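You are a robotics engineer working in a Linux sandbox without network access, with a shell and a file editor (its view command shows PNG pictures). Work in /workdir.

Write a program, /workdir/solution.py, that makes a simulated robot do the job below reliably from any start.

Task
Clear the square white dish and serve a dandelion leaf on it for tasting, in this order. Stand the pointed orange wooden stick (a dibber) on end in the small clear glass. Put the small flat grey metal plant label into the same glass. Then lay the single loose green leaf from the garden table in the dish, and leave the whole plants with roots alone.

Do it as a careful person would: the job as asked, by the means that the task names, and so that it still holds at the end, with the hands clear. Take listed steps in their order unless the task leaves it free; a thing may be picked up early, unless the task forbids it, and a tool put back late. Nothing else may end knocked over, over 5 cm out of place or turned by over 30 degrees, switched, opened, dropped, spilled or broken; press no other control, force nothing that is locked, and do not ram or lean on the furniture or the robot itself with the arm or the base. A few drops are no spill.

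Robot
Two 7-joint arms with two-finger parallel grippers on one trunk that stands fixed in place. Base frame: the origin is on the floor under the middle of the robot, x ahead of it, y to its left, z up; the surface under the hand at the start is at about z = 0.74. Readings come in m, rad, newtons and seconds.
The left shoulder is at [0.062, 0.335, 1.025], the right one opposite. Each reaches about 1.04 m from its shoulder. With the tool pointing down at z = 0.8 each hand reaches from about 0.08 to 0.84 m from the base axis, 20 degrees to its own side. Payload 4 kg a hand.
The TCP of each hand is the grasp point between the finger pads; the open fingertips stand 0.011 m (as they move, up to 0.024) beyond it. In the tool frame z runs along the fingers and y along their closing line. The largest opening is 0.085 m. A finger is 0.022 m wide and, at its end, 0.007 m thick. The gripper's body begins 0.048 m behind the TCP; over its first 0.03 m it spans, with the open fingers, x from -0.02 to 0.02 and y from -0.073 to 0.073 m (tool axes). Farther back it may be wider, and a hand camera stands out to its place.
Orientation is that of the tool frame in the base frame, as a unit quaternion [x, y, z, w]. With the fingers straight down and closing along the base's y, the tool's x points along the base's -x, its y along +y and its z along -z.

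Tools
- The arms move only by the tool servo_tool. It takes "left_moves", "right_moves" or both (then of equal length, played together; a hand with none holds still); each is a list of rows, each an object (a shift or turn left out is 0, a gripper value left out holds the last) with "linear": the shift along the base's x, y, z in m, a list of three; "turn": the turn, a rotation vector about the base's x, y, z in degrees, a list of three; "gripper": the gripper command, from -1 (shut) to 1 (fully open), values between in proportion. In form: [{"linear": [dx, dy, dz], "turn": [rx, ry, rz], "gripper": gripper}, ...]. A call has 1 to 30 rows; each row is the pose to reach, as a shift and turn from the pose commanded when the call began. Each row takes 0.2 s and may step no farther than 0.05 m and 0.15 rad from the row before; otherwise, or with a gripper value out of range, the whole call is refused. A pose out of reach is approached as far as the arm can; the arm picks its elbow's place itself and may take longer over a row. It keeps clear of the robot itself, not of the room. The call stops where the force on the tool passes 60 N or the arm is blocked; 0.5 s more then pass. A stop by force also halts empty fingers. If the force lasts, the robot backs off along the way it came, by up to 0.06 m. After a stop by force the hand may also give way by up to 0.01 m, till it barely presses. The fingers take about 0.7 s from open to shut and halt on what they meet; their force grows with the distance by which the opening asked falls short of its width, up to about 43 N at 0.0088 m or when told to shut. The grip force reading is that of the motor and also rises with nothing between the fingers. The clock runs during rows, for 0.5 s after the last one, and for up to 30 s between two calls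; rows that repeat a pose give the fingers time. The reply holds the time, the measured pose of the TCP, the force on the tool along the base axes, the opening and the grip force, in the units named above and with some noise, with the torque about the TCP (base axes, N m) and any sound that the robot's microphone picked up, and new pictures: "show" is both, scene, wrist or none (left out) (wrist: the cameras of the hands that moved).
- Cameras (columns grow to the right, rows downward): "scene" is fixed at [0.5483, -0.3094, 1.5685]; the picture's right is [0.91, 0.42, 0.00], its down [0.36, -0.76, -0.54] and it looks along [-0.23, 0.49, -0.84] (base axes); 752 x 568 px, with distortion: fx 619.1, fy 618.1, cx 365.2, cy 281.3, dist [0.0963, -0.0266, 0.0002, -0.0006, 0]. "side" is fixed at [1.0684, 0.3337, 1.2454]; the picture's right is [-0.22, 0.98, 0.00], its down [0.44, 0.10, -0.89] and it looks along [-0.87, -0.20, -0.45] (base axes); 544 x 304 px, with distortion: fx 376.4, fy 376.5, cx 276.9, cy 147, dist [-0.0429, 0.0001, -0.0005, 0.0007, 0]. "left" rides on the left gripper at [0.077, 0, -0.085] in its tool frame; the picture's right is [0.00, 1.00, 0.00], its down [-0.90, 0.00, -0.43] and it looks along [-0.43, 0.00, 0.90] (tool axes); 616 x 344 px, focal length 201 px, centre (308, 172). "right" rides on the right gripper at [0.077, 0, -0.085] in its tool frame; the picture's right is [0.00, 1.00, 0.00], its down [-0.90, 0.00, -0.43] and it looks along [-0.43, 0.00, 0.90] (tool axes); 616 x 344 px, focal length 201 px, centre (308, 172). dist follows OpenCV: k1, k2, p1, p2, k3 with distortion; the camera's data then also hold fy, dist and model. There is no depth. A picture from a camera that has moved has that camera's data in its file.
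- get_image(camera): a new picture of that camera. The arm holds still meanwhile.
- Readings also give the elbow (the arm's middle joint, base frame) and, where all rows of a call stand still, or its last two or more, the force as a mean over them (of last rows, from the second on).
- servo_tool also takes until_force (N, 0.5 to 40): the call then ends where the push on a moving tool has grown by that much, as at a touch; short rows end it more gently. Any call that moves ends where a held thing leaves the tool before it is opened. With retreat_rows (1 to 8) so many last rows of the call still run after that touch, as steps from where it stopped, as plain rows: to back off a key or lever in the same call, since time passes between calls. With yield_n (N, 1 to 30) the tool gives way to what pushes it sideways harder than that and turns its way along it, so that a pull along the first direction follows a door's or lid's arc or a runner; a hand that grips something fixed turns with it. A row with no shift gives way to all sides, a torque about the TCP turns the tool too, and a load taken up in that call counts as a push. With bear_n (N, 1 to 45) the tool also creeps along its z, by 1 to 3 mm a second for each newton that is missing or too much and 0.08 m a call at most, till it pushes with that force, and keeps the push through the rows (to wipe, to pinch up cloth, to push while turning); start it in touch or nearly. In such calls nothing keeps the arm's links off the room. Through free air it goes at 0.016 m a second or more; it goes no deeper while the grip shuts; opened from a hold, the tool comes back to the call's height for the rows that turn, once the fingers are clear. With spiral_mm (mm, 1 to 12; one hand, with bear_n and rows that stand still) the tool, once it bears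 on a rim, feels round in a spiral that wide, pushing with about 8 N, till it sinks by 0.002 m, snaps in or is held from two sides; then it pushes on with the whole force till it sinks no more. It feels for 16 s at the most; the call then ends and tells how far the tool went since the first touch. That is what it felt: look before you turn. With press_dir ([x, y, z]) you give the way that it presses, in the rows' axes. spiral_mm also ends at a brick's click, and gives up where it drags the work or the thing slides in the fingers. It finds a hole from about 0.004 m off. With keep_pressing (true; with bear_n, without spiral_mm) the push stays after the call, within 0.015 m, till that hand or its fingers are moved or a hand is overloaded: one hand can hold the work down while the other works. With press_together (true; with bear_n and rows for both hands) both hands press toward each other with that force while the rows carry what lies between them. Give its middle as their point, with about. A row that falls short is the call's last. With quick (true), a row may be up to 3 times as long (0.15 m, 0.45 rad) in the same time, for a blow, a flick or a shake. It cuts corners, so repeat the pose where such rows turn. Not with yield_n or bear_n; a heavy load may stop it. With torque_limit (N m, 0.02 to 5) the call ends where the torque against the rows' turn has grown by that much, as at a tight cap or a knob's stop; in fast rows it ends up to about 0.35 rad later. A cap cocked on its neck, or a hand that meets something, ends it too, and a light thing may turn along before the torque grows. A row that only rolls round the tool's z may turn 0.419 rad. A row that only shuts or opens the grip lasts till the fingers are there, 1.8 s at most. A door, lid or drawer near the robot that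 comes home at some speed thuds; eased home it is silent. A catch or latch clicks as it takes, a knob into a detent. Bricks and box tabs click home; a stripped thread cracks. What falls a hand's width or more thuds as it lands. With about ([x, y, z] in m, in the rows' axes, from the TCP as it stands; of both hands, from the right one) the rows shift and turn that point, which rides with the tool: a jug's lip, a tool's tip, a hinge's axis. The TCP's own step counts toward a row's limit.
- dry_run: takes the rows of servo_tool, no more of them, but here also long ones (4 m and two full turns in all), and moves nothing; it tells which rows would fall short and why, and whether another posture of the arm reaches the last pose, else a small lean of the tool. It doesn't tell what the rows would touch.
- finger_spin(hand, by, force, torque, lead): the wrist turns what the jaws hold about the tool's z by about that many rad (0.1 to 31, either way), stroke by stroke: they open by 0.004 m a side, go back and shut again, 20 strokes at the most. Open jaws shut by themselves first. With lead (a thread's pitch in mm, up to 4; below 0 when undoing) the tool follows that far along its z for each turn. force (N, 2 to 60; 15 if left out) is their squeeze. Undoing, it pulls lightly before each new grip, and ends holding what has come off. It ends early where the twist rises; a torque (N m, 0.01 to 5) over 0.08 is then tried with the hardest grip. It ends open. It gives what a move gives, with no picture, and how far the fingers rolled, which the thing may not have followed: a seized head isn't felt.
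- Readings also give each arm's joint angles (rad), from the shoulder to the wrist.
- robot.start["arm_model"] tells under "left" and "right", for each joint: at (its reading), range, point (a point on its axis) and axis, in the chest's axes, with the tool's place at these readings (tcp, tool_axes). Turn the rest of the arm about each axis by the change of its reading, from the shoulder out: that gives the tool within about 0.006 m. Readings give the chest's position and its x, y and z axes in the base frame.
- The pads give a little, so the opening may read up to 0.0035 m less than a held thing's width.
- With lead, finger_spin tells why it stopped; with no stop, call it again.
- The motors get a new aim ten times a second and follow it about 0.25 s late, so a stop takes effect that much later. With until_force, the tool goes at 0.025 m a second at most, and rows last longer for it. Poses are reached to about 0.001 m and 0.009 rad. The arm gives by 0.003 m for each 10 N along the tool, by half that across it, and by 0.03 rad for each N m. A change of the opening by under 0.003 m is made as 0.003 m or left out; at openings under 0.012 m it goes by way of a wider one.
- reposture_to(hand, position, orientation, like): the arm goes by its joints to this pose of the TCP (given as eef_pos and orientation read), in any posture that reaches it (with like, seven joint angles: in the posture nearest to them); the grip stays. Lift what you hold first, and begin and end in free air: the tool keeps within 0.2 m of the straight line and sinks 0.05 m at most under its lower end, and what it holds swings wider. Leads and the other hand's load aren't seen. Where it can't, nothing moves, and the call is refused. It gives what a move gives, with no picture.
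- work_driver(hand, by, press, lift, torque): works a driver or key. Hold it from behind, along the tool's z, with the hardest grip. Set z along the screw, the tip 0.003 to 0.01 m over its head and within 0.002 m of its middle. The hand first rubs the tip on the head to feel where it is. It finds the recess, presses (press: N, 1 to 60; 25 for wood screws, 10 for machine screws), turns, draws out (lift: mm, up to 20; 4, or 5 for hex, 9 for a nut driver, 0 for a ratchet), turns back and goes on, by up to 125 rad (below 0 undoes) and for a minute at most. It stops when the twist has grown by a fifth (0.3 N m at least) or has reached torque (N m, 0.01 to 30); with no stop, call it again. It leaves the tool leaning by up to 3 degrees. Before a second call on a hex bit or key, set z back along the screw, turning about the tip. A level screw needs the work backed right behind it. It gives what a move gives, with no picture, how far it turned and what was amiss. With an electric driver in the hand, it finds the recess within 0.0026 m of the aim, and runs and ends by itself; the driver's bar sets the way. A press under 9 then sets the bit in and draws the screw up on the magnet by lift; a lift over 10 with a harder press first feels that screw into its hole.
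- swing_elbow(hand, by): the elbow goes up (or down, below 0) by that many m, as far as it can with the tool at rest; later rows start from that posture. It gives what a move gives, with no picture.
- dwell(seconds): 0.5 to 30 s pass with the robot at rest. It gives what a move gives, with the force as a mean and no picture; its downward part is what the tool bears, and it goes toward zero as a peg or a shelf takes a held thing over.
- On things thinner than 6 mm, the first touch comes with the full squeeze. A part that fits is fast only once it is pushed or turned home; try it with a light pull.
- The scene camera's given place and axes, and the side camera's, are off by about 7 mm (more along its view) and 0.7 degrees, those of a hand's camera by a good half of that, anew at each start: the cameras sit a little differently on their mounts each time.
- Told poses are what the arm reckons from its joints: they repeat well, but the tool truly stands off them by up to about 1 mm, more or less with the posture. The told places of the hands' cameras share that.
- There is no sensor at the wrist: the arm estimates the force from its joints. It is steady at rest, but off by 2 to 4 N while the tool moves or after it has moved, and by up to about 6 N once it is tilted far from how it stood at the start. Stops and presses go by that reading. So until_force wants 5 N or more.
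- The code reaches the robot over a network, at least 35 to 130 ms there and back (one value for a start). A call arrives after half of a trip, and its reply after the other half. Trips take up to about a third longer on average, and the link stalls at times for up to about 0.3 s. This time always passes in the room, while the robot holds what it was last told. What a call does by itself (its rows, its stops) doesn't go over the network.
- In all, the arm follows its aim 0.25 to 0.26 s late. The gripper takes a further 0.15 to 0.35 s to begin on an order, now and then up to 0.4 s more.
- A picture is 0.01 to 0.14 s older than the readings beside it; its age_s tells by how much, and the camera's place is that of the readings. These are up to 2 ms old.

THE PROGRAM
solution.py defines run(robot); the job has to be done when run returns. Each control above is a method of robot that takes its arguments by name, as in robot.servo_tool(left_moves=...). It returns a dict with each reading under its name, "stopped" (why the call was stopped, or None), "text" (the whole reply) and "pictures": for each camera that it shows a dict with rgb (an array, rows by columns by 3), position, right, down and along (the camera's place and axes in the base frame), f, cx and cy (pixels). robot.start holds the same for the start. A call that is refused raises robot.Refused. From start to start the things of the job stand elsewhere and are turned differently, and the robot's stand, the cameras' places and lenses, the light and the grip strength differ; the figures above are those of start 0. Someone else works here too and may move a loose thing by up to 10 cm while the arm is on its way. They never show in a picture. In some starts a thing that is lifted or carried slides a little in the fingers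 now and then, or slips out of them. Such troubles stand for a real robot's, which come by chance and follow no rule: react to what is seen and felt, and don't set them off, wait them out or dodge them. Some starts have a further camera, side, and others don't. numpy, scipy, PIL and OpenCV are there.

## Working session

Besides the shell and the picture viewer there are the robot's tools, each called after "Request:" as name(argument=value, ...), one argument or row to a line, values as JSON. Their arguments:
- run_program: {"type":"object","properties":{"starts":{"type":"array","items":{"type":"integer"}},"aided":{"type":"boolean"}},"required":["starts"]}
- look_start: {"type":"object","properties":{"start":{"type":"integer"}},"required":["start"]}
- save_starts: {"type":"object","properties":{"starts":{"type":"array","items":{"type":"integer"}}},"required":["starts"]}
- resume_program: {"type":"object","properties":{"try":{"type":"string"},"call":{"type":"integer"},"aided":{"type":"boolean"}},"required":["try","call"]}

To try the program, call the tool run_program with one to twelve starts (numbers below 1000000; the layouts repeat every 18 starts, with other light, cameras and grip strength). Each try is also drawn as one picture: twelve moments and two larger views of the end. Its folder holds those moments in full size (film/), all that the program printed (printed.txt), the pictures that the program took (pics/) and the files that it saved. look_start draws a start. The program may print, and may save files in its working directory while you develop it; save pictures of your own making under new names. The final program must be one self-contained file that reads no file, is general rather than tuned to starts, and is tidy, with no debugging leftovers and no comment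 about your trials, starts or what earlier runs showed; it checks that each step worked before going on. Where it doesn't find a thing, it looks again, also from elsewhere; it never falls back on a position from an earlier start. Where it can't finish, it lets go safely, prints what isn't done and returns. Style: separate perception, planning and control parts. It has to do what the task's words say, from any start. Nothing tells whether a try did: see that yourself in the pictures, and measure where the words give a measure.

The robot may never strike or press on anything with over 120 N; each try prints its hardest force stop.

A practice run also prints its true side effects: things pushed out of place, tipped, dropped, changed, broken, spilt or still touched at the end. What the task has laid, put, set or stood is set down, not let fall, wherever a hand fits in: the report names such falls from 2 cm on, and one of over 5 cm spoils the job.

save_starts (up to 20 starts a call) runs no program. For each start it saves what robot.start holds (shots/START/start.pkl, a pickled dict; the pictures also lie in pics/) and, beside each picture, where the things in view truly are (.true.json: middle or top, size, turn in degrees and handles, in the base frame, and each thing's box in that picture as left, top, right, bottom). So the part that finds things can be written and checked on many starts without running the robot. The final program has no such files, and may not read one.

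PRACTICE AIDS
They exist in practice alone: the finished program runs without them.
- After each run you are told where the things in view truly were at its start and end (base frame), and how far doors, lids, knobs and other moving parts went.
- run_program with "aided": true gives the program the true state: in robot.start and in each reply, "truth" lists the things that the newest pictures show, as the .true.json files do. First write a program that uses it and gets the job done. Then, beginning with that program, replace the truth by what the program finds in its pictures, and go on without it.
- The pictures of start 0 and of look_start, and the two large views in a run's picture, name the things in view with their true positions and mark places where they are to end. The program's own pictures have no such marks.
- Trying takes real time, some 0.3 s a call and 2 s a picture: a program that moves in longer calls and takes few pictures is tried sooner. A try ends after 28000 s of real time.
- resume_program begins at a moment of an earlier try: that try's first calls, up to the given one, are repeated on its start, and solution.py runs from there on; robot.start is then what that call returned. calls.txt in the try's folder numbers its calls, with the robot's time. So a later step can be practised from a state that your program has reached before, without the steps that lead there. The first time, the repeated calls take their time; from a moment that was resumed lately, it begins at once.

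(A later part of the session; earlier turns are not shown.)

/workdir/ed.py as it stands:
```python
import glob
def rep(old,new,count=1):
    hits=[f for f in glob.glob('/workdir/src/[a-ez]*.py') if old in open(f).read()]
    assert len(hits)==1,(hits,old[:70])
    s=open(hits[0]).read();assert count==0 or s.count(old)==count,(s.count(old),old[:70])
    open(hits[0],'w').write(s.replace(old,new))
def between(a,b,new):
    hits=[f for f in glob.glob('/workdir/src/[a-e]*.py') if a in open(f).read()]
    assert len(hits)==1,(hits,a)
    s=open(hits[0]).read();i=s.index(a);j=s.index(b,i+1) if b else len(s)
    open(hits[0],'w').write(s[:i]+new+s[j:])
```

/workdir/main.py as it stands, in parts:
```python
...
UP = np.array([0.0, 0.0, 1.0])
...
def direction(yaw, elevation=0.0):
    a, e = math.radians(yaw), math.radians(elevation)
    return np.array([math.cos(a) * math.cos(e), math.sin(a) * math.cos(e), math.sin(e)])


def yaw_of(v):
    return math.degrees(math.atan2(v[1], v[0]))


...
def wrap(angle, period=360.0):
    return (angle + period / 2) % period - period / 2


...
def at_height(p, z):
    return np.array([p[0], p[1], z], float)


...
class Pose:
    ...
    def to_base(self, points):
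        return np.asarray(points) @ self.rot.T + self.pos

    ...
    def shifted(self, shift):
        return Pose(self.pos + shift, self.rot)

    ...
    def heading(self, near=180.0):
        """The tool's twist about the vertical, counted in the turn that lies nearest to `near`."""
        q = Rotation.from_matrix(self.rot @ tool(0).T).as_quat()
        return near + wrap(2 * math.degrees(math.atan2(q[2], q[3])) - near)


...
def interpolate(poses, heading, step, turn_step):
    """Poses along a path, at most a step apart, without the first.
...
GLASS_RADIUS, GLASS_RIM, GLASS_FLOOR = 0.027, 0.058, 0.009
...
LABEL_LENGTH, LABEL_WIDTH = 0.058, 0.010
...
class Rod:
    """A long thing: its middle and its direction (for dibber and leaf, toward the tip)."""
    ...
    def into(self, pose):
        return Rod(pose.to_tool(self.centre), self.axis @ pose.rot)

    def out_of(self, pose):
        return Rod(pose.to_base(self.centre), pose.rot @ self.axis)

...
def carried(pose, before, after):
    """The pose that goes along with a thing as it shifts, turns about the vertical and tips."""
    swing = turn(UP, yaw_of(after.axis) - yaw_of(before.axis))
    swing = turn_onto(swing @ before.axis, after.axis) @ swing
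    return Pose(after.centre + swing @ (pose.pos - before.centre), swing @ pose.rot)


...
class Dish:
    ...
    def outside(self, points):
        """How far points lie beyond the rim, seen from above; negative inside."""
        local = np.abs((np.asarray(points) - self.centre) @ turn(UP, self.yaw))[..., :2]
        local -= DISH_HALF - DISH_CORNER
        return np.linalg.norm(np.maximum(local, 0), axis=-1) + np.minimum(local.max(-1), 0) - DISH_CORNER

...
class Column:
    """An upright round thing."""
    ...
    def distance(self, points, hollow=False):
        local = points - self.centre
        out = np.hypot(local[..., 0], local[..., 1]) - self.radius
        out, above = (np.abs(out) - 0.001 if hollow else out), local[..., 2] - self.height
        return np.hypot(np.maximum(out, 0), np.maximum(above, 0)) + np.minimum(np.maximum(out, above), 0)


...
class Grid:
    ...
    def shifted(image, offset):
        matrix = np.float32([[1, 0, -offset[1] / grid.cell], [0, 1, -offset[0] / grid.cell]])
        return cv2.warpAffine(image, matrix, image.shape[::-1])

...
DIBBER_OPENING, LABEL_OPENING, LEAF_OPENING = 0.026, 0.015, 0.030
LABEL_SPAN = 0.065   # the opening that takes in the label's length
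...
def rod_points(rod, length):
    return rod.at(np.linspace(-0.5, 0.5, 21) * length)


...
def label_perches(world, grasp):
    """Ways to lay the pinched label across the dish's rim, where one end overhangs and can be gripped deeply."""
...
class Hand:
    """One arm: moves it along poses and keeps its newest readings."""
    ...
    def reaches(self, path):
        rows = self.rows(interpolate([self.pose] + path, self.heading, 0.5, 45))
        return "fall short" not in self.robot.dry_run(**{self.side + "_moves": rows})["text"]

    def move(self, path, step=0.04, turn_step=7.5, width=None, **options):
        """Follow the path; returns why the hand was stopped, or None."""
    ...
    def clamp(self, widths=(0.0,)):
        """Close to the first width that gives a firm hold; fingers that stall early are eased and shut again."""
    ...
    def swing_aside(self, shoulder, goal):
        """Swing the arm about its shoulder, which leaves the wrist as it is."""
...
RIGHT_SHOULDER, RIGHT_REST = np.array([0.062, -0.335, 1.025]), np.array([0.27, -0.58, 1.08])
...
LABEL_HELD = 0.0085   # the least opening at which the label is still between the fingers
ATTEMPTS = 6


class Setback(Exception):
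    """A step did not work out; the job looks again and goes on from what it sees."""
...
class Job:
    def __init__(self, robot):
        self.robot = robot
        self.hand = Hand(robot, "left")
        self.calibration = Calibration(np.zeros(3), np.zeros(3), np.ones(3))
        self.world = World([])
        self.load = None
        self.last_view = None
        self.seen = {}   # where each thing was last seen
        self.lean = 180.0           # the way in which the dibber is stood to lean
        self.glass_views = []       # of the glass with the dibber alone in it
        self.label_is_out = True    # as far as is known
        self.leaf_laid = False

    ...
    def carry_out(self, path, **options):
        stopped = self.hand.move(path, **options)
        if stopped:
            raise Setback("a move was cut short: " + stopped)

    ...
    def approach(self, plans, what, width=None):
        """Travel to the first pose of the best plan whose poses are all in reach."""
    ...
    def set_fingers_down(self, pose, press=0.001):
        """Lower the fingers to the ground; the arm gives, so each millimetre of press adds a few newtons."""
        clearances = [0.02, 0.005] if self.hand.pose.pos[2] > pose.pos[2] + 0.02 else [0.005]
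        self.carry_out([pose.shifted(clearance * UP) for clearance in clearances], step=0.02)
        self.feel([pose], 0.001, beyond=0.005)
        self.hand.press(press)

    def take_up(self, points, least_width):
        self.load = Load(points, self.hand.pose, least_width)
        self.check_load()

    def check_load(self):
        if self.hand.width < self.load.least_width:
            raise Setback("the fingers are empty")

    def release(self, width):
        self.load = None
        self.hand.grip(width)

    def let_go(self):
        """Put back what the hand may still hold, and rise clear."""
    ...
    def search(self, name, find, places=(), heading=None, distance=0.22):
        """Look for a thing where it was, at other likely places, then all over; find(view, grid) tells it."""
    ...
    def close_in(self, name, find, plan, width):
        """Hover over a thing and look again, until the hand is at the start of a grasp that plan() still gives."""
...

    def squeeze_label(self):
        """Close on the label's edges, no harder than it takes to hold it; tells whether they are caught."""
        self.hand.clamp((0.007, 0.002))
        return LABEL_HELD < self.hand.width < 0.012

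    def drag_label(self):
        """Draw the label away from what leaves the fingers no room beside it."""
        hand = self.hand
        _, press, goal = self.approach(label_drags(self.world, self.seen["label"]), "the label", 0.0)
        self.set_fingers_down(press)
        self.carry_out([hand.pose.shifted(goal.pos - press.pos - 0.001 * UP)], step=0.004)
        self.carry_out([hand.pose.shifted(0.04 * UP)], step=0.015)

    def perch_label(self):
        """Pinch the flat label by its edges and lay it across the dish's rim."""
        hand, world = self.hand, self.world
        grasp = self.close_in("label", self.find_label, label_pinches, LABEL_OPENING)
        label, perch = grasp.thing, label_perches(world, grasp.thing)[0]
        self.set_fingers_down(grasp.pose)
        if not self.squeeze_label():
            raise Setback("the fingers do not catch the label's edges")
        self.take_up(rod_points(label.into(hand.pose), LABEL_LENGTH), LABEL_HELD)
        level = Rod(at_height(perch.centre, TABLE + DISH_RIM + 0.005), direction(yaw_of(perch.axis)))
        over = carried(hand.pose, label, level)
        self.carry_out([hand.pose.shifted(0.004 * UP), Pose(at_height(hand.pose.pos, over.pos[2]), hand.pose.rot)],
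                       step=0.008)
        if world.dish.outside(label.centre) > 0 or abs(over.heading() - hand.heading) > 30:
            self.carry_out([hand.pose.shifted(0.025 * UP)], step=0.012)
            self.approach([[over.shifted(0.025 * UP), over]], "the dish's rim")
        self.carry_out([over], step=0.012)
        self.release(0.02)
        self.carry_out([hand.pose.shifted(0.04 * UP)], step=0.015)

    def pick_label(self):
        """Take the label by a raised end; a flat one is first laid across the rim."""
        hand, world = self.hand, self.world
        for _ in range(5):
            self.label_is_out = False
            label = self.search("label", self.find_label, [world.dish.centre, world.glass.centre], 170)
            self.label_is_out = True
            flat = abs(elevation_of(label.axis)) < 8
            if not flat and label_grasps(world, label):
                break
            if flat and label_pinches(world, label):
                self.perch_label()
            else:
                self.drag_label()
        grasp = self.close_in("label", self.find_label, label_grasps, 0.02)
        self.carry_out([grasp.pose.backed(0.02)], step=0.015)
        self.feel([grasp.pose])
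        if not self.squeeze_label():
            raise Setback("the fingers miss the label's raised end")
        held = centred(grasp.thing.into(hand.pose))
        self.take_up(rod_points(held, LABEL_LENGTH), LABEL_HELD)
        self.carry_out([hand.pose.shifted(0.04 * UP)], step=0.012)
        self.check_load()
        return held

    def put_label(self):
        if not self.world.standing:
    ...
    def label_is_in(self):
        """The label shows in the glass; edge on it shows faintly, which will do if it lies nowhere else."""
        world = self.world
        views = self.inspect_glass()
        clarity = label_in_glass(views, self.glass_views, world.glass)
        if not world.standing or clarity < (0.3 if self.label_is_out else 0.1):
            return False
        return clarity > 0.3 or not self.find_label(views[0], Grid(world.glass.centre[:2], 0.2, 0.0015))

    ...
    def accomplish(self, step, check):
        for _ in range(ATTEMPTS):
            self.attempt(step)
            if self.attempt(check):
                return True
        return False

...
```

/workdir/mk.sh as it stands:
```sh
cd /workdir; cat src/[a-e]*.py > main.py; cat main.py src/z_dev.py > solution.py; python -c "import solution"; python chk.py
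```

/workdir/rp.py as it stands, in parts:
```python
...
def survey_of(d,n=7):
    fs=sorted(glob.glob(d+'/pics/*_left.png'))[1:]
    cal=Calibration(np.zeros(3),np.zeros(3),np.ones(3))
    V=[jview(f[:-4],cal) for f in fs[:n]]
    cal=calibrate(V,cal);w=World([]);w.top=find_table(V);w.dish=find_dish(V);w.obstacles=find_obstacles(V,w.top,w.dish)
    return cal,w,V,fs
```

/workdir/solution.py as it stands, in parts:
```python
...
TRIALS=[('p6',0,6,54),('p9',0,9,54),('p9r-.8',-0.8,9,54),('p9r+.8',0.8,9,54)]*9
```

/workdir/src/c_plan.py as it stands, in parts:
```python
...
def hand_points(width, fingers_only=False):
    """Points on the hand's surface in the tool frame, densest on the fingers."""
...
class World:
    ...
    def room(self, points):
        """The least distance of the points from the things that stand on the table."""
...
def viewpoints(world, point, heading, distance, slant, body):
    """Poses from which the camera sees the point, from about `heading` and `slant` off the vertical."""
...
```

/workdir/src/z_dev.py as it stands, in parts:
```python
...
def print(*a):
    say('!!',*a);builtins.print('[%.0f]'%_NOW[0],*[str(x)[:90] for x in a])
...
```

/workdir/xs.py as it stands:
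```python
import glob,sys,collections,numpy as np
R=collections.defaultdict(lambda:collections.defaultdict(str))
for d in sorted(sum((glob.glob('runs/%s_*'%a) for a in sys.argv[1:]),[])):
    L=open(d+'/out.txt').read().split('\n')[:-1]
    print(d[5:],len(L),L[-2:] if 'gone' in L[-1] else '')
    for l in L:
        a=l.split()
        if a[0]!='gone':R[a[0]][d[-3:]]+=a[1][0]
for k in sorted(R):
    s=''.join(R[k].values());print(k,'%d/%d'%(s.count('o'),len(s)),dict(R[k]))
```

```bash
cd /workdir; cat > e1.py <<'E'
from ed import *
between('    def perch_label(','    def pick_label(','''    def perch_label(self):
        """Pinch the flat label by its ends and lay it across the dish's rim.

        The pads get hardly a millimetre of it, so they stay pressed on the ground while they close.
        """
        hand, world = self.hand, self.world
        grasp = self.close_in("label", self.find_label, label_pinches, LABEL_SPAN)
        perch = next((poses for poses in label_perches(world, grasp) if hand.reaches(poses)), None)
        if not perch:
            raise Setback("there is no place on the rim for the label")
        over, lay = perch
        self.set_fingers_down(grasp.pose, PINCH_PRESS)
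        hand.grip(LABEL_LENGTH - 0.004, 2)
        hand.press(-PINCH_PRESS - 0.002)
        self.take_up(rod_points(grasp.thing.into(hand.pose), LABEL_LENGTH), LABEL_LENGTH - 0.002)
        if world.dish.outside(grasp.thing.centre) > 0:
            self.carry_out([hand.pose.shifted(0.04 * UP)], step=0.015)
            self.approach([perch], "the dish's rim")
        self.carry_out([Pose(at_height(hand.pose.pos, max(hand.pose.pos[2], lay.pos[2])), hand.pose.rot), lay],
                       step=0.012)
        self.release(LABEL_SPAN)
        self.carry_out([over], step=0.015)

''')
between('    def squeeze_label(','    def drag_label(','')
rep('''        if not self.squeeze_label():
            raise Setback("the fingers miss the label's raised end")
''','''        hand.clamp((0.007, 0.002))
        if not LABEL_HELD < hand.width < 0.012:
            raise Setback("the fingers miss the label's raised end")
''')
rep('''ATTEMPTS = 6
''','''PINCH_PRESS = 0.005
ATTEMPTS = 6
''')
rep('''        self.label_is_out = True    # as far as is known
''','''        self.label_lifted = False   # since it was last seen lying
        self.label_gone = False     # it left the fingers on the way to the glass and has not been seen lying since
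''')
rep('''            self.label_is_out = False
            label = self.search("label", self.find_label, [world.dish.centre, world.glass.centre], 170)
            self.label_is_out = True
''','''            self.label_gone = self.label_lifted
            label = self.search("label", self.find_label, [world.dish.centre, world.glass.centre], 170)
            self.label_gone = self.label_lifted = False
''')
rep('''        self.carry_out([hand.pose.shifted(0.04 * UP)], step=0.012)
        self.check_load()
        return held
''','''        self.carry_out([hand.pose.shifted(0.04 * UP)], step=0.012)
        self.check_load()
        self.label_lifted = True
        return held
''')
rep('''        self.label_is_out = False
        self.release(LABEL_OPENING)''','''        self.label_gone = True
        self.release(LABEL_OPENING)''')
rep("clarity < (0.3 if self.label_is_out else 0.1)","clarity < (0.1 if self.label_gone else 0.3)")
E
python e1.py; sh mk.sh; sed -i "s/if a\[0\]!='gone':/if len(a)>1 and a[0]!='gone':/" xs.py; python xs.py 047; cat > xq8.py <<'E'

def run(robot):
    import random
    global PINCH_PRESS
    job=Job(robot);hand=job.hand;out=open('out.txt','w');rnd=random.Random(int(1e4*robot.start['left_eef_pos'][0]))
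    Hand(robot, "right").swing_aside(RIGHT_SHOULDER, RIGHT_REST)
    job.accomplish(job.survey, lambda: job.world.glass)
    job.accomplish(job.stand_dibber, job.dibber_is_in)
    o=[]
    g0=hand.grip
    def grip(w,rows=4):
        z=hand.pose.pos[2];f=hand.reply['left_contact_force'][2];r=57.3*hand.pose.rot[2,1];st=g0(w,rows)
        if abs(w-0.054)<1e-6:o.append('[z %.1f r %.1f fz %.0f > %.1f/%.0f rise %.1f]'%(1e3*z-764.3,r,f,1e3*hand.width,hand.squeeze,1e3*(hand.pose.pos[2]-z)))
        return st
    hand.grip=grip
    d0=job.drag_label
    def drag():o.append('DRAG');d0()
    job.drag_label=drag
    trials=list(TRIALS);rnd.shuffle(trials)
    for name,press in trials:
        PINCH_PRESS=press*0.001;del o[:];res='ok'
        try:
            held=job.pick_label()
            dish=job.world.dish
            goal=Rod(dish.centre+rnd.uniform(-0.004,0.006)*direction(161)+rnd.uniform(0.0,0.023)*direction(251)+0.016*UP,direction(yaw_of(held.out_of(hand.pose).axis)))
            if abs(wrap(yaw_of(goal.axis)-161,180))>30:goal=Rod(goal.centre,direction(161))
            p=carried(hand.pose,held.out_of(hand.pose),goal)
            hand.move([p.shifted(0.035*UP),p],step=0.02);job.release(0.016);hand.move([hand.pose.shifted(0.04*UP)],step=0.02)
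            job.seen['label']=goal
        except Setback as s:
            res='Slip' if 'left the tool' in str(s) else 'Empty' if 'empty' in str(s) else 'X';o.append(str(s)[:80]);job.let_go()
            if 'nowhere' in str(s):print('gone',*o,file=out);break
        print(name,res,*o,file=out,flush=True)
E
(cat main.py xq8.py; echo "TRIALS=[('p3',3),('p4.5',4.5),('p6',6)]*8") > solution.py; python -c "import solution"
```

```text
unused: [] []
long: []
047_start113 36 
047_start117 36 
047_start200 36 
047_start205 36 
p6 30/36 {'113': 'ooSoSSooo', '117': 'ooooooooo', '200': 'ooSSoooSo', '205': 'ooooooooo'}
p9 31/34 {'113': 'oooooooo', '117': 'SooSoSoo', '200': 'ooooooooo', '205': 'ooooooooo'}
p9r+.8 28/34 {'113': 'oooSooooS', '117': 'oooSoooo', '200': 'oooooooS', '205': 'ooooooSoR'}
p9r-.8 28/35 {'113': 'ooooooSoo', '117': 'oSSoooSo', '200': 'ooooooSSS', '205': 'ooooooooo'}
```

Request:
run_program(
  starts=[112,117,200,206],
  aided=true,
)

```text
start 112: the program ran to its end; ended at 1280 s after 790 calls; force stops 0; side effects: none; picture: runs/048_start112/film.png
truly, at the start (base frame, m): wooden dibber middle [0.48, 0.162, 0.76], turned 161.0 degrees; small glass top [0.313, 0.055, 0.749], turned 9.0 degrees; zinc plant label middle [0.515, 0.171, 0.747], turned -22.0 degrees; dandelion leaf middle [0.47, -0.121, 0.741], its own corners [[0.418, -0.068, 0.741], [0.481, -0.165, 0.743], [0.514, -0.154, 0.743], [0.423, -0.064, 0.741]], 100% lying open; dish top [0.528, 0.191, 0.746], turned 71.0 degrees; twine spool middle [0.506, 0.086, 0.778], turned 90.0 degrees; short twine middle [0.591, 0.027, 0.741]; twine end middle [0.552, 0.082, 0.752]; chopping board middle [0.714, -0.161, 0.744], turned -48.0 degrees; cigarette stub middle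 [0.661, 0.096, 0.76], turned 98.0 degrees; square dish middle [0.527, 0.191, 0.749], turned 71.0 degrees; cigarette stub middle [0.668, 0.086, 0.753], turned 170.0 degrees; twine coil middle [0.592, 0.114, 0.742]; cigarette stub middle [0.675, 0.098, 0.76], turned 78.0 degrees; cigarette stub middle [0.674, 0.097, 0.753], turned -174.0 degrees; cigarette stub middle [0.667, 0.108, 0.753], turned 174.0 degrees
truly, at the end (base frame, m): wooden dibber middle [0.294, 0.06, 0.812], turned 156.0 degrees; small glass top [0.313, 0.055, 0.749], turned 9.0 degrees; zinc plant label middle [0.529, 0.178, 0.746], turned -23.0 degrees; dandelion leaf middle [0.47, -0.121, 0.741], its own corners [[0.418, -0.068, 0.741], [0.481, -0.165, 0.743], [0.514, -0.154, 0.743], [0.423, -0.064, 0.741]], 100% lying open; dish top [0.531, 0.19, 0.745], turned 68.0 degrees; square dish middle [0.531, 0.19, 0.747], turned 68.0 degrees; twine spool middle [0.506, 0.086, 0.778], turned 90.0 degrees; twine end middle [0.555, 0.082, 0.752]; twine coil middle [0.593, 0.113, 0.742]; cigarette stub middle [0.661, 0.096, 0.76], turned 98.0 degrees; cigarette stub middle [0.667, 0.108, 0.753], turned 174.0 degrees; cigarette stub middle [0.672, 0.119, 0.753], turned -178.0 degrees; short twine middle [0.591, 0.027, 0.741]; ashtray middle [0.67, 0.102, 0.753], turned 90.0 degrees; cigarette stub middle [0.675, 0.098, 0.76], turned 78.0 degrees; cigarette stub middle [0.674, 0.097, 0.753], turned -174.0 degrees

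start 117: the program ran to its end; ended at 1150 s after 719 calls; force stops 0; side effects: none; picture: runs/048_start117/film.png
truly, at the start (base frame, m): wooden dibber middle [0.48, 0.113, 0.76], turned 161.0 degrees; small glass top [0.312, 0.121, 0.749], turned -59.0 degrees; zinc plant label middle [0.514, 0.121, 0.747], turned -22.0 degrees; dandelion leaf middle [0.47, -0.171, 0.741], its own corners [[0.418, -0.118, 0.741], [0.481, -0.215, 0.743], [0.514, -0.204, 0.743], [0.423, -0.114, 0.741]], 100% lying open; dish top [0.527, 0.141, 0.746], turned 71.0 degrees; twine spool middle [0.506, 0.036, 0.778], turned 90.0 degrees; twine end middle [0.552, 0.032, 0.752]; short twine middle [0.591, -0.023, 0.741]; square dish middle [0.527, 0.141, 0.749], turned 71.0 degrees; small glass middle [0.312, 0.121, 0.769], turned -59.0 degrees; twine coil middle [0.592, 0.064, 0.742]; cigarette stub middle [0.661, 0.046, 0.76], turned 98.0 degrees; cigarette stub middle [0.668, 0.036, 0.753], turned 170.0 degrees; cigarette stub middle [0.675, 0.048, 0.76], turned 78.0 degrees; wooden salad bowl middle [0.715, 0.46, 0.795], turned 90.0 degrees; cigarette stub middle [0.674, 0.047, 0.753], turned -174.0 degrees
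truly, at the end (base frame, m): wooden dibber middle [0.293, 0.125, 0.812], turned 172.0 degrees; small glass top [0.312, 0.121, 0.749], turned -59.0 degrees; zinc plant label middle [0.507, 0.121, 0.746], turned 159.0 degrees; dandelion leaf middle [0.47, -0.171, 0.741], its own corners [[0.418, -0.118, 0.741], [0.481, -0.215, 0.743], [0.514, -0.204, 0.743], [0.423, -0.114, 0.741]], 100% lying open; dish top [0.519, 0.143, 0.745], turned 69.0 degrees; square dish middle [0.519, 0.143, 0.747], turned 69.0 degrees; twine spool middle [0.506, 0.036, 0.778], turned 90.0 degrees; twine end middle [0.553, 0.031, 0.753]; twine coil middle [0.592, 0.064, 0.742]; small glass middle [0.312, 0.121, 0.769], turned -59.0 degrees; short twine middle [0.591, -0.023, 0.741]; cigarette stub middle [0.661, 0.046, 0.76], turned 98.0 degrees; cigarette stub middle [0.667, 0.058, 0.753], turned 174.0 degrees; cigarette stub middle [0.672, 0.069, 0.753], turned -178.0 degrees; ashtray middle [0.67, 0.052, 0.753], turned 90.0 degrees; cigarette stub middle [0.675, 0.048, 0.76], turned 78.0 degrees

start 200: the program ran to its end; ended at 957 s after 574 calls; force stops 0; side effects: none; picture: runs/048_start200/film.png
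truly, at the start (base frame, m): wooden dibber middle [0.48, 0.112, 0.76], turned 161.0 degrees; small glass top [0.461, 0.417, 0.749], turned 66.0 degrees; zinc plant label middle [0.515, 0.121, 0.747], turned -22.0 degrees; dandelion leaf middle [0.47, -0.171, 0.741], its own corners [[0.418, -0.118, 0.741], [0.481, -0.215, 0.743], [0.514, -0.204, 0.743], [0.423, -0.114, 0.741]], 100% lying open; dish top [0.528, 0.141, 0.746], turned 71.0 degrees; small glass middle [0.461, 0.417, 0.769], turned 66.0 degrees; twine spool middle [0.506, 0.036, 0.778], turned 90.0 degrees; wooden salad bowl middle [0.715, 0.46, 0.795], turned 90.0 degrees; twine end middle [0.552, 0.032, 0.752]; short twine middle [0.591, -0.023, 0.741]; square dish middle [0.527, 0.141, 0.749], turned 71.0 degrees; twine coil middle [0.592, 0.064, 0.742]; cigarette stub middle [0.661, 0.046, 0.76], turned 98.0 degrees; cigarette stub middle [0.675, 0.048, 0.76], turned 78.0 degrees; cigarette stub middle [0.667, 0.058, 0.753], turned 174.0 degrees; cigarette stub middle [0.674, 0.047, 0.753], turned -174.0 degrees
truly, at the end (base frame, m): wooden dibber middle [0.452, 0.434, 0.812], turned 121.0 degrees; small glass top [0.461, 0.417, 0.749], turned 66.0 degrees; zinc plant label middle [0.496, 0.142, 0.746], turned -21.0 degrees; dandelion leaf middle [0.47, -0.171, 0.741], its own corners [[0.418, -0.118, 0.741], [0.481, -0.215, 0.743], [0.514, -0.204, 0.743], [0.423, -0.114, 0.741]], 100% lying open; dish top [0.506, 0.149, 0.745], turned 69.0 degrees; square dish middle [0.506, 0.149, 0.747], turned 69.0 degrees; twine spool middle [0.506, 0.036, 0.778], turned 90.0 degrees; twine end middle [0.554, 0.032, 0.752]; cigarette stub middle [0.661, 0.046, 0.76], turned 98.0 degrees; cigarette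 stub middle [0.672, 0.069, 0.753], turned -178.0 degrees; cigarette stub middle [0.667, 0.058, 0.753], turned 174.0 degrees; ashtray middle [0.67, 0.052, 0.753], turned 90.0 degrees; cigarette stub middle [0.675, 0.048, 0.76], turned 78.0 degrees; cigarette stub middle [0.674, 0.047, 0.753], turned -174.0 degrees; dandelion flower middle [0.78, 0.125, 0.748], turned 125.0 degrees; small glass middle [0.461, 0.417, 0.769], turned 66.0 degrees

start 206: the program ran to its end; ended at 699 s after 373 calls; force stops 0; side effects: none; picture: runs/048_start206/film.png
truly, at the start (base frame, m): wooden dibber middle [0.43, 0.162, 0.76], turned 161.0 degrees; small glass top [0.363, 0.408, 0.749], turned -8.0 degrees; zinc plant label middle [0.465, 0.171, 0.747], turned -22.0 degrees; dandelion leaf middle [0.42, -0.121, 0.741], its own corners [[0.368, -0.068, 0.741], [0.431, -0.165, 0.743], [0.464, -0.154, 0.743], [0.373, -0.064, 0.741]], 100% lying open; dish top [0.478, 0.191, 0.746], turned 71.0 degrees; small glass middle [0.363, 0.408, 0.769], turned -8.0 degrees; twine spool middle [0.456, 0.086, 0.778], turned 90.0 degrees; wooden salad bowl middle [0.665, 0.51, 0.795], turned 90.0 degrees; twine end middle [0.502, 0.082, 0.752]; short twine middle [0.541, 0.027, 0.741]; twine coil middle [0.542, 0.114, 0.742]; square dish middle [0.477, 0.191, 0.749], turned 71.0 degrees; cigarette stub middle [0.611, 0.096, 0.76], turned 98.0 degrees; cigarette stub middle [0.618, 0.086, 0.753], turned 170.0 degrees; cigarette stub middle [0.625, 0.098, 0.76], turned 78.0 degrees; cigarette stub middle [0.617, 0.108, 0.753], turned 174.0 degrees
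truly, at the end (base frame, m): wooden dibber middle [0.346, 0.418, 0.812], turned 151.0 degrees; small glass top [0.363, 0.408, 0.749], turned -8.0 degrees; zinc plant label middle [0.53, 0.194, 0.754], turned -35.0 degrees; dandelion leaf middle [0.42, -0.121, 0.741], its own corners [[0.368, -0.068, 0.741], [0.431, -0.165, 0.743], [0.464, -0.154, 0.743], [0.373, -0.064, 0.741]], 100% lying open; dish top [0.475, 0.193, 0.745], turned 71.0 degrees; square dish middle [0.475, 0.193, 0.747], turned 71.0 degrees; twine coil middle [0.543, 0.114, 0.742]; twine spool middle [0.456, 0.086, 0.778], turned 90.0 degrees; cigarette stub middle [0.622, 0.119, 0.753], turned -178.0 degrees; cigarette stub middle [0.611, 0.096, 0.76], turned 98.0 degrees; cigarette stub middle [0.617, 0.108, 0.753], turned 174.0 degrees; twine end middle [0.503, 0.081, 0.752]; cigarette stub middle [0.625, 0.098, 0.76], turned 78.0 degrees; ashtray middle [0.62, 0.102, 0.753], turned 90.0 degrees; cigarette stub middle [0.624, 0.097, 0.753], turned -174.0 degrees; cigarette stub middle [0.618, 0.086, 0.753], turned 170.0 degrees
```

```bash
cd /workdir; python xs.py 048; for s in 112 200 206; do echo == $s; cut -c1-230 runs/048_start$s/out.txt; done;  grep -v " ok " runs/048_start117/out.txt | cut -c1-200
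```

```text
048_start112 24 
048_start117 24 
048_start200 21 ['p6 ok', 'gone the label is nowhere to be seen']
048_start206 10 ['p3 Slip DRAG DRAG DRAG DRAG a move was cut short: stopped in row 5 (left hand): the held thing left the tool', 'gone the label is nowhere to be seen']
p3 19/26 {'112': 'oooooooo', '117': 'ooSooooo', '200': 'oSoSoSo', '206': 'SXS'}
p4.5 19/25 {'112': 'oooooooo', '117': 'SoSooSoo', '200': 'ooXoo', '206': 'ooSX'}
p6 19/26 {'112': 'oooooooo', '117': 'ooooSoSo', '200': 'oSooSoSo', '206': 'SS'}
== 112
p3 ok [z -1.5 r 0.6 fz 6 > 57.2/18 rise 2.2]
p3 ok [z -1.5 r 0.6 fz 8 > 57.2/16 rise 2.5]
p4.5 ok [z -2.5 r 0.5 fz 8 > 57.2/17 rise 3.1]
p4.5 ok [z -1.3 r 0.1 fz 9 > 57.2/19 rise 1.8]
p4.5 ok [z -0.5 r 0.2 fz 10 > 57.2/18 rise 1.6]
p6 ok [z -2.4 r 0.3 fz 10 > 57.2/18 rise 2.9]
p3 ok [z -0.6 r 0.3 fz 5 > 57.2/15 rise 1.2]
p4.5 ok [z -0.1 r 0.3 fz 10 > 57.2/19 rise 0.5]
p3 ok [z -1.5 r 0.4 fz 8 > 57.2/16 rise 2.1]
p6 ok [z -3.5 r 0.5 fz 18 > 57.2/19 rise 3.5]
p6 ok [z -0.9 r 0.0 fz 14 > 57.2/20 rise 1.1]
p6 ok [z -2.3 r 0.1 fz 9 > 57.2/19 rise 2.6]
p4.5 ok [z -1.2 r -0.1 fz 16 > 57.6/19 rise 1.4]
p6 ok [z -0.9 r 0.0 fz 14 > 57.2/19 rise 1.2]
p3 ok [z -2.2 r 0.0 fz 8 > 57.6/17 rise 2.5]
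p3 ok [z -2.1 r 0.2 fz 8 > 57.2/19 rise 2.5]
p3 ok [z -2.8 r 0.1 fz 11 > 57.2/19 rise 3.0]
p4.5 ok [z -2.1 r -0.2 fz 7 > 57.2/16 rise 2.2]
p4.5 ok [z -1.1 r 0.1 fz 14 > 57.2/18 rise 1.2]
p3 ok [z -2.2 r 0.0 fz 8 > 57.2/18 rise 2.3]
p6 ok [z -1.4 r 0.1 fz 9 > 57.2/19 rise 1.5]
p6 ok [z -1.1 r 0.0 fz 15 > 57.2/17 rise 1.4]
p6 ok [z -0.9 r 0.0 fz 16 > 57.6/19 rise 1.0]
p4.5 ok [z -2.3 r 0.0 fz 9 > 57.2/19 rise 2.5]
== 200
p6 ok [z -1.5 r 0.5 fz 11 > 57.5/21 rise 2.9]
p6 Slip [z -0.8 r 0.5 fz 13 > 57.5/17 rise 1.5] a move was cut short: stopped in row 7 (left hand): the held thing left the tool
p4.5 ok
p4.5 ok [z -1.5 r 0.3 fz 9 > 57.5/21 rise 2.3]
p6 ok [z -1.3 r 0.5 fz 11 > 57.5/20 rise 2.0]
p3 ok [z -1.3 r 0.5 fz 6 > 57.3/21 rise 2.3]
p3 Slip [z -1.5 r 0.5 fz 7 > 57.5/20 rise 2.0] a move was cut short: stopped in row 7 (left hand): the held thing left the tool
p3 ok
p3 Slip [z -1.6 r 0.5 fz 6 > 57.3/19 rise 2.2] a move was cut short: stopped in row 5 (left hand): the held thing left the tool
p3 ok DRAG [z -1.9 r 0.0 fz 5 > 57.3/21 rise 2.2]
p6 ok [z -1.3 r 0.0 fz 12 > 57.5/17 rise 1.6]
p6 Slip [z -1.7 r -0.1 fz 18 > 57.5/16 rise 1.9] DRAG [z -1.6 r -0.1 fz 13 > 57.3/17 rise 1.9] a move was cut short: stopped in row 3 (left hand): the held thing left the tool
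p3 Slip [z -1.9 r 0.0 fz 6 > 57.3/17 rise 2.1] a move was cut short: stopped in row 7 (left hand): the held thing left the tool
p4.5 X DRAG DRAG DRAG there is no clear way to the label
p4.5 ok
p6 ok [z -2.2 r -0.2 fz 13 > 57.5/16 rise 2.4]
p3 ok [z -2.2 r -0.1 fz 6 > 57.3/21 rise 2.3]
p4.5 ok [z -2.0 r 0.0 fz 9 > 57.5/20 rise 2.2]
p6 Slip [z -1.7 r 0.1 fz 8 > 57.3/16 rise 2.0] a move was cut short: stopped in row 5 (left hand): the held thing left the tool
p6 ok
gone the label is nowhere to be seen
== 206
p3 Slip [z -1.4 r 0.5 fz 5 > 57.1/18 rise 2.0] a move was cut short: stopped in row 5 (left hand): the held thing left the tool
p4.5 ok [z -1.5 r 0.4 fz 7 > 57.6/19 rise 2.2]
p6 Slip [z -1.4 r 0.1 fz 14 > 57.6/17 rise 2.0] a move was cut short: stopped in row 7 (left hand): the held thing left the tool
p6 Slip DRAG [z -0.3 r 0.2 fz 9 > 57.1/23 rise 0.6] a move was cut short: stopped in row 6 (left hand): the held thing left the tool
p4.5 ok DRAG [z -2.0 r -0.1 fz 11 > 57.6/17 rise 1.7]
p4.5 Slip [z -2.4 r -0.2 fz 8 > 57.1/18 rise 2.2] a move was cut short: stopped in row 9 (left hand): the held thing left the tool
p4.5 X DRAG DRAG DRAG DRAG DRAG there is no clear way to the label
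p3 X DRAG DRAG DRAG DRAG DRAG there is no clear way to the label
p3 Slip DRAG DRAG DRAG DRAG a move was cut short: stopped in row 5 (left hand): the held thing left the tool
gone the label is nowhere to be seen
p4.5 Slip [z -2.2 r 0.4 fz 8 > 57.7/18 rise 2.9] a move was cut short: stopped in row 5 (left hand): the held thing left the tool
p4.5 Slip [z -1.2 r 0.6 fz 10 > 57.1/19 rise 2.1] a move was cut short: stopped in row 5 (left hand): the held thing left the tool
p4.5 ok
p3 Slip [z -1.4 r 0.2 fz 7 > 57.7/18 rise 2.3] a move was cut short: stopped in row 8 (left hand): the held thing left the tool
p4.5 Slip [z -2.0 r -0.1 fz 7 > 57.7/18 rise 2.2] a move was cut short: stopped in row 5 (left hand): the held thing left the tool
p6 Slip [z -2.1 r 0.0 fz 10 > 57.1/18 rise 2.4] a move was cut short: stopped in row 7 (left hand): the held thing left the tool
p4.5 ok
p6 Slip [z -2.1 r 0.1 fz 10 > 57.1/18 rise 2.4] a move was cut short: stopped in row 8 (left hand): the held thing left the tool
```

```bash
cd /workdir; ls runs/048_start200/pics | grep png | tail -14 | tr '\n' ' '; echo; ls runs/048_start206/pics | grep png | tail -70 | tr '\n' ' '; cat mont.py; cat rp.py | head -40; tail -30 runs/048_start200/calls.txt | tr '\n' ';'
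```

```text
521_left.png 524_left.png 538_left.png 541_left.png 552_left.png 555_left.png 569_left.png 572_left.png 583_left.png 586_left.png 600_left.png 603_left.png 613_left.png 617_left.png 
000_left.png 000_right.png 000_scene.png 000_side.png 003_left.png 007_left.png 010_left.png 014_left.png 017_left.png 021_left.png 024_left.png 028_left.png 032_left.png 037_left.png 048_left.png 058_left.png 062_left.png 065_left.png 069_left.png 073_left.png 089_left.png 092_left.png 108_left.png 111_left.png 116_left.png 130_left.png 133_left.png 148_left.png 160_left.png 163_left.png 177_left.png 189_left.png 192_left.png 206_left.png 211_left.png 224_left.png 227_left.png 242_left.png 245_left.png 256_left.png 266_left.png 277_left.png 288_left.png 301_left.png 312_left.png 323_left.png 333_left.png 344_left.png 357_left.png 367_left.png 378_left.png 389_left.png 399_left.png 403_left.png 406_left.png 410_left.png import sys,cv2,glob,numpy as np,os
# usage: mont.py out cols scale files...
out,cols,sc=sys.argv[1],int(sys.argv[2]),float(sys.argv[3]);fs=sys.argv[4:]
ims=[]
for f in fs:
    m=cv2.imread(f);m=cv2.resize(m,None,fx=sc,fy=sc,interpolation=cv2.INTER_CUBIC if sc>1 else cv2.INTER_AREA)
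    cv2.putText(m,os.path.basename(f)[:-4],(5,18),0,0.6,(0,0,255),2);ims.append(m)
h=max(m.shape[0] for m in ims);w=max(m.shape[1] for m in ims)
ims=[cv2.copyMakeBorder(m,0,h-m.shape[0],0,w-m.shape[1],0) for m in ims]
while len(ims)%cols: ims.append(ims[0]*0)
cv2.imwrite(out,np.vstack([np.hstack(ims[i:i+cols]) for i in range(0,len(ims),cols)]))
from main import *
import json,glob,sys
from PIL import Image
def jview(path,cal,width=0.085):
    p=json.load(open(path+'.json'));p['rgb']=np.array(Image.open(path+'.png').convert('RGB'))
    C=np.array([[0,1,0],[-0.9026,0,-0.4305],[-0.4305,0,0.9026]])
    A=np.array([p['right'],p['down'],p['along']])
    rot=Rotation.from_matrix(A.T@C).as_matrix()
    return View(p,Pose(np.array(p['position'])-rot@LENS,rot),width,cal)
def survey_of(d,n=7):
    fs=sorted(glob.glob(d+'/pics/*_left.png'))[1:]
    cal=Calibration(np.zeros(3),np.zeros(3),np.ones(3))
    V=[jview(f[:-4],cal) for f in fs[:n]]
    cal=calibrate(V,cal);w=World([]);w.top=find_table(V);w.dish=find_dish(V);w.obstacles=find_obstacles(V,w.top,w.dish)
    return cal,w,V,fs
545 877.6 s dry_run;546 881.4 s servo_tool;547 882.2 s servo_tool;548 883.2 s dry_run;549 886.5 s servo_tool;550 887.3 s servo_tool;551 888.0 s dry_run;552 889.2 s servo_tool;553 891.7 s servo_tool;554 893.7 s servo_tool;555 895.1 s servo_tool;556 896.9 s servo_tool;557 898.3 s servo_tool;558 898.5 s dry_run;559 900.5 s servo_tool;560 901.3 s servo_tool;561 902.1 s dry_run;562 907.9 s servo_tool;563 910.2 s servo_tool;564 911.0 s servo_tool;565 911.7 s dry_run;566 912.9 s servo_tool;567 915.1 s servo_tool;568 917.2 s servo_tool;569 918.8 s servo_tool;570 921.4 s servo_tool;571 923.0 s servo_tool;572 924.1 s servo_tool;573 955.9 s servo_tool;574 956.9 s servo_tool;
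```

```bash
cd /workdir; tail -12 runs/048_start206/calls.txt | tr '\n' ';'; python mont.py m.png 3 0.8 runs/048_start206/pics/{256,266,277,288,301,312,323,333,389,399,403,406}_left.png; cat > solution.py <<'E'
def run(robot):
    print(robot.start['text'][:520])
E
```

```text
362 654.0 s servo_tool;363 654.7 s servo_tool;364 655.4 s dry_run;365 656.5 s servo_tool;366 658.4 s servo_tool;367 659.8 s servo_tool;368 661.7 s servo_tool;369 663.3 s servo_tool;370 664.9 s servo_tool;371 666.2 s servo_tool;372 698.0 s servo_tool;373 699.4 s servo_tool;
```

View /workdir/m.png

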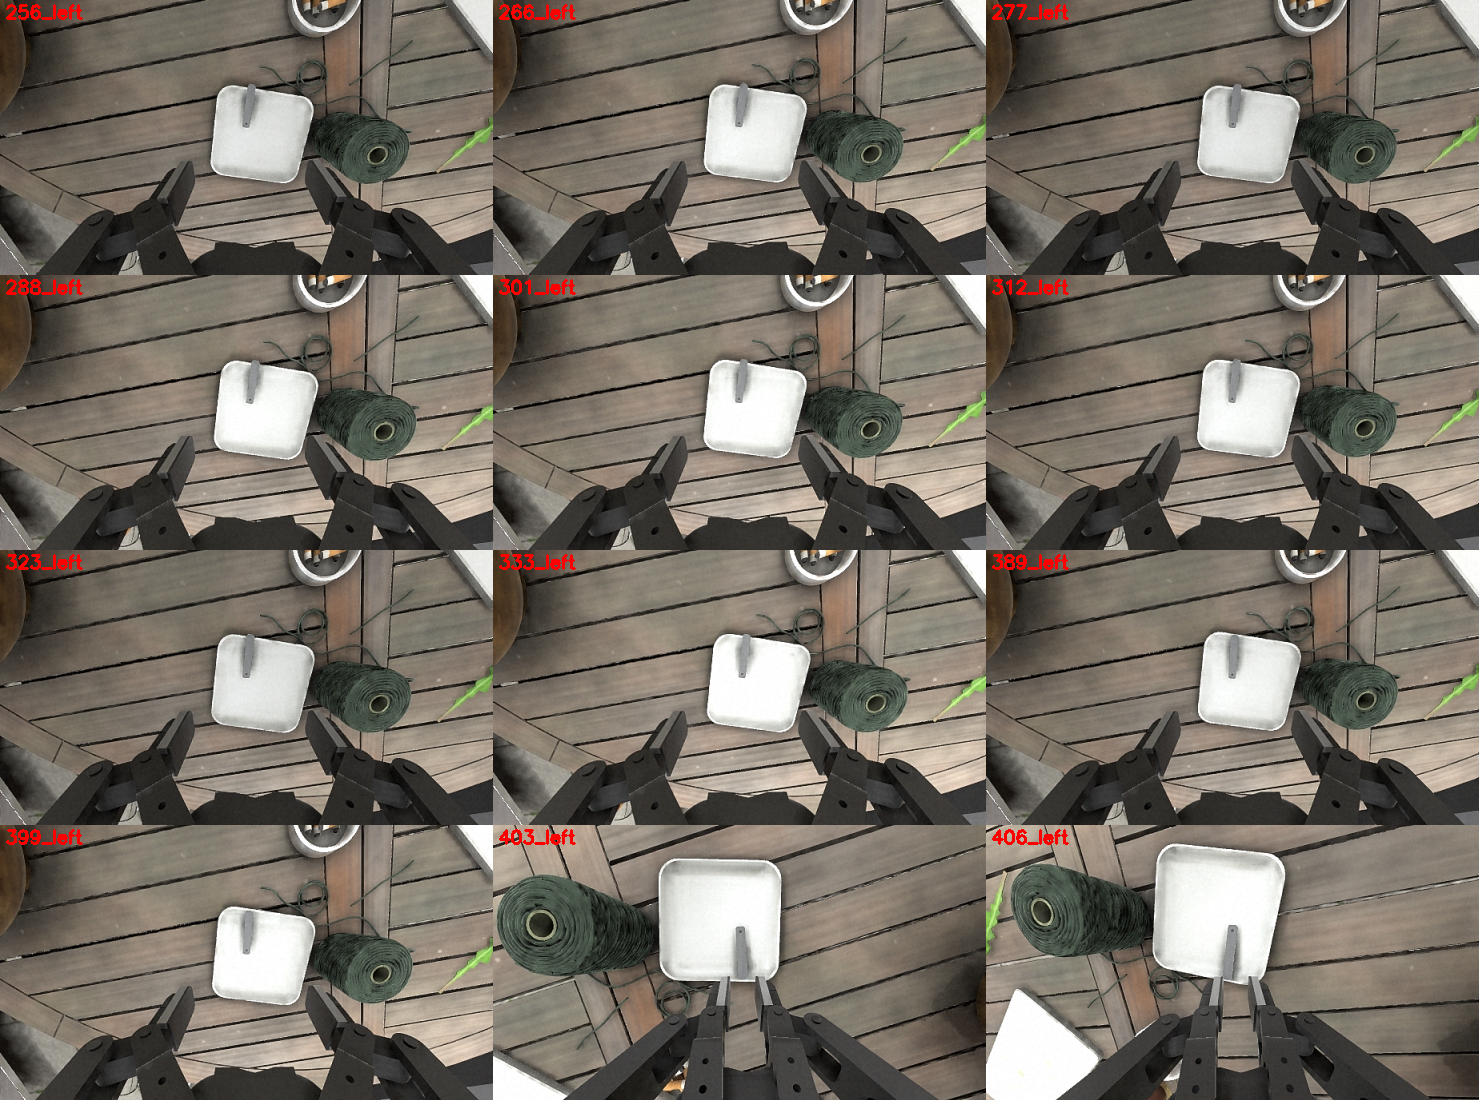

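Request:
resume_program(
  try="048_start206",
  call=371,
)

```text
start 206: the program ran to its end; ended at 666 s after 0 calls; force stops 0; side effects: none; picture: runs/049_start206/film.png
truly, at the start (base frame, m): wooden dibber middle [0.43, 0.162, 0.76], turned 161.0 degrees; small glass top [0.363, 0.408, 0.749], turned -8.0 degrees; zinc plant label middle [0.465, 0.171, 0.747], turned -22.0 degrees; dandelion leaf middle [0.42, -0.121, 0.741], its own corners [[0.368, -0.068, 0.741], [0.431, -0.165, 0.743], [0.464, -0.154, 0.743], [0.373, -0.064, 0.741]], 100% lying open; dish top [0.478, 0.191, 0.746], turned 71.0 degrees; small glass middle [0.363, 0.408, 0.769], turned -8.0 degrees; twine spool middle [0.456, 0.086, 0.778], turned 90.0 degrees; wooden salad bowl middle [0.665, 0.51, 0.795], turned 90.0 degrees; twine end middle [0.502, 0.082, 0.752]; short twine middle [0.541, 0.027, 0.741]; twine coil middle [0.542, 0.114, 0.742]; square dish middle [0.477, 0.191, 0.749], turned 71.0 degrees; cigarette stub middle [0.611, 0.096, 0.76], turned 98.0 degrees; cigarette stub middle [0.618, 0.086, 0.753], turned 170.0 degrees; cigarette stub middle [0.625, 0.098, 0.76], turned 78.0 degrees; cigarette stub middle [0.617, 0.108, 0.753], turned 174.0 degrees
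truly, at the end (base frame, m): wooden dibber middle [0.346, 0.418, 0.812], turned 151.0 degrees; small glass top [0.363, 0.408, 0.749], turned -8.0 degrees; zinc plant label middle [0.53, 0.194, 0.754], turned -35.0 degrees; dandelion leaf middle [0.42, -0.121, 0.741], its own corners [[0.368, -0.068, 0.741], [0.431, -0.165, 0.743], [0.464, -0.154, 0.743], [0.373, -0.064, 0.741]], 100% lying open; dish top [0.475, 0.193, 0.745], turned 71.0 degrees; square dish middle [0.475, 0.193, 0.747], turned 71.0 degrees; twine coil middle [0.543, 0.114, 0.742]; cigarette stub middle [0.622, 0.119, 0.753], turned -178.0 degrees; twine spool middle [0.456, 0.086, 0.778], turned 90.0 degrees; cigarette stub middle [0.611, 0.096, 0.76], turned 98.0 degrees; cigarette stub middle [0.617, 0.108, 0.753], turned 174.0 degrees; twine end middle [0.503, 0.081, 0.752]; cigarette stub middle [0.625, 0.098, 0.76], turned 78.0 degrees; ashtray middle [0.62, 0.102, 0.753], turned 90.0 degrees; cigarette stub middle [0.624, 0.097, 0.753], turned -174.0 degrees; cigarette stub middle [0.618, 0.086, 0.753], turned 170.0 degrees
time: 666.2
left_eef_pos: [0.5357, 0.1955, 0.8558]
left_orientation: [0.165, 0.952, 0.045, -0.255]
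left_contact_force: [1.5, 2.9, -0.1]
left_torque: [-0.17, 0.27, 0.07]
left_width: 0.0151
left_grip_force: 0.1
left_joint angles: [0.569, 1.094, 0.745, 0.965, -0.478, 1.778, -2.756]
left_elbow: [0.3799, 0.1331, 1.2141]
right_eef_pos: [0.2705, -0.5791, 1.0802]
right_orientation: [0.746, 0.666, 0.0, 0.001]
right_contact_force: [1.2, -2.3, -1.4]
right_torque: [0.16, 0.11, 0.09]
right_width: 0.0852
right_grip_force: 0.0
ri
```

```bash
cd /workdir; cat > t1.py <<'E'
from rp import *
cal,w,V,fs=survey_of('runs/048_start206')
w.glass=Column(np.array([0.363,0.408,0.74]),GLASS_RADIUS,GLASS_RIM)
print(w.obstacles)
P=Pose(np.array([0.5357,0.1955,0.8558]),Rotation.from_quat([0.165,0.952,0.045,-0.255]).as_matrix())
h=P.heading(near=180+math.degrees(2.756));print(h)
body=hand_points(0.085)
vs=list(viewpoints(w,np.array([0.52,0.19,0.74]),170,0.22,5,body));print(len(vs))
goal=vs[0]
for lift in (0,0.04,0.16):
    z=max(P.pos[2],goal.pos[2])+lift
    path=[Pose(at_height(P.pos,z),P.rot),Pose(at_height(goal.pos,z),goal.rot)]
    ps=interpolate(path,h,0.02,10)
    print(lift,[(round(p.heading()),round(1e3*w.room(p.to_base(body)))) for p in ps])
    for c in w.obstacles: print('  ',c.centre,round(min(c.distance(p.to_base(body)).min() for p in ps),3))
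E
python t1.py
```

```text
[Column(centre=array([0.456, 0.087, 0.74 ]), radius=0.036, height=0.079), Column(centre=array([0.663, 0.513, 0.74 ]), radius=0.14, height=0.112), Column(centre=array([0.621, 0.102, 0.74 ]), radius=0.04, height=0.027), Column(centre=array([0.708, 0.051, 0.74 ]), radius=0.024, height=1.5)]
340.33443018646807
42
0 [(332, -12), (323, 0), (315, 5), (306, 12), (298, 37), (289, 59), (281, 64), (272, 71), (264, 78), (255, 83), (247, 89), (238, 82), (230, 74), (221, 66), (213, 58), (204, 51), (196, 45), (187, 41), (179, 40), (170, 40)]
   [0.456 0.087 0.74 ] 0.04
   [0.663 0.513 0.74 ] 0.137
   [0.621 0.102 0.74 ] 0.101
   [0.708 0.051 0.74 ] -0.012
0.04 [(332, -12), (323, 0), (315, 5), (306, 12), (298, 37), (289, 67), (281, 90), (272, 95), (264, 100), (255, 104), (247, 109), (238, 103), (230, 97), (221, 91), (213, 85), (204, 81), (196, 78), (187, 76), (179, 75), (170, 75)]
   [0.456 0.087 0.74 ] 0.075
   [0.663 0.513 0.74 ] 0.151
   [0.621 0.102 0.74 ] 0.135
   [0.708 0.051 0.74 ] -0.012
0.16 [(332, -12), (323, 0), (315, 5), (306, 12), (298, 37), (289, 67), (281, 96), (272, 124), (264, 137), (255, 141), (247, 148), (238, 155), (230, 158), (221, 161), (213, 167), (204, 172), (196, 170), (187, 169), (179, 167), (170, 162)]
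   [0.456 0.087 0.74 ] 0.192
   [0.663 0.513 0.74 ] 0.218
   [0.621 0.102 0.74 ] 0.248
   [0.708 0.051 0.74 ] -0.012
```

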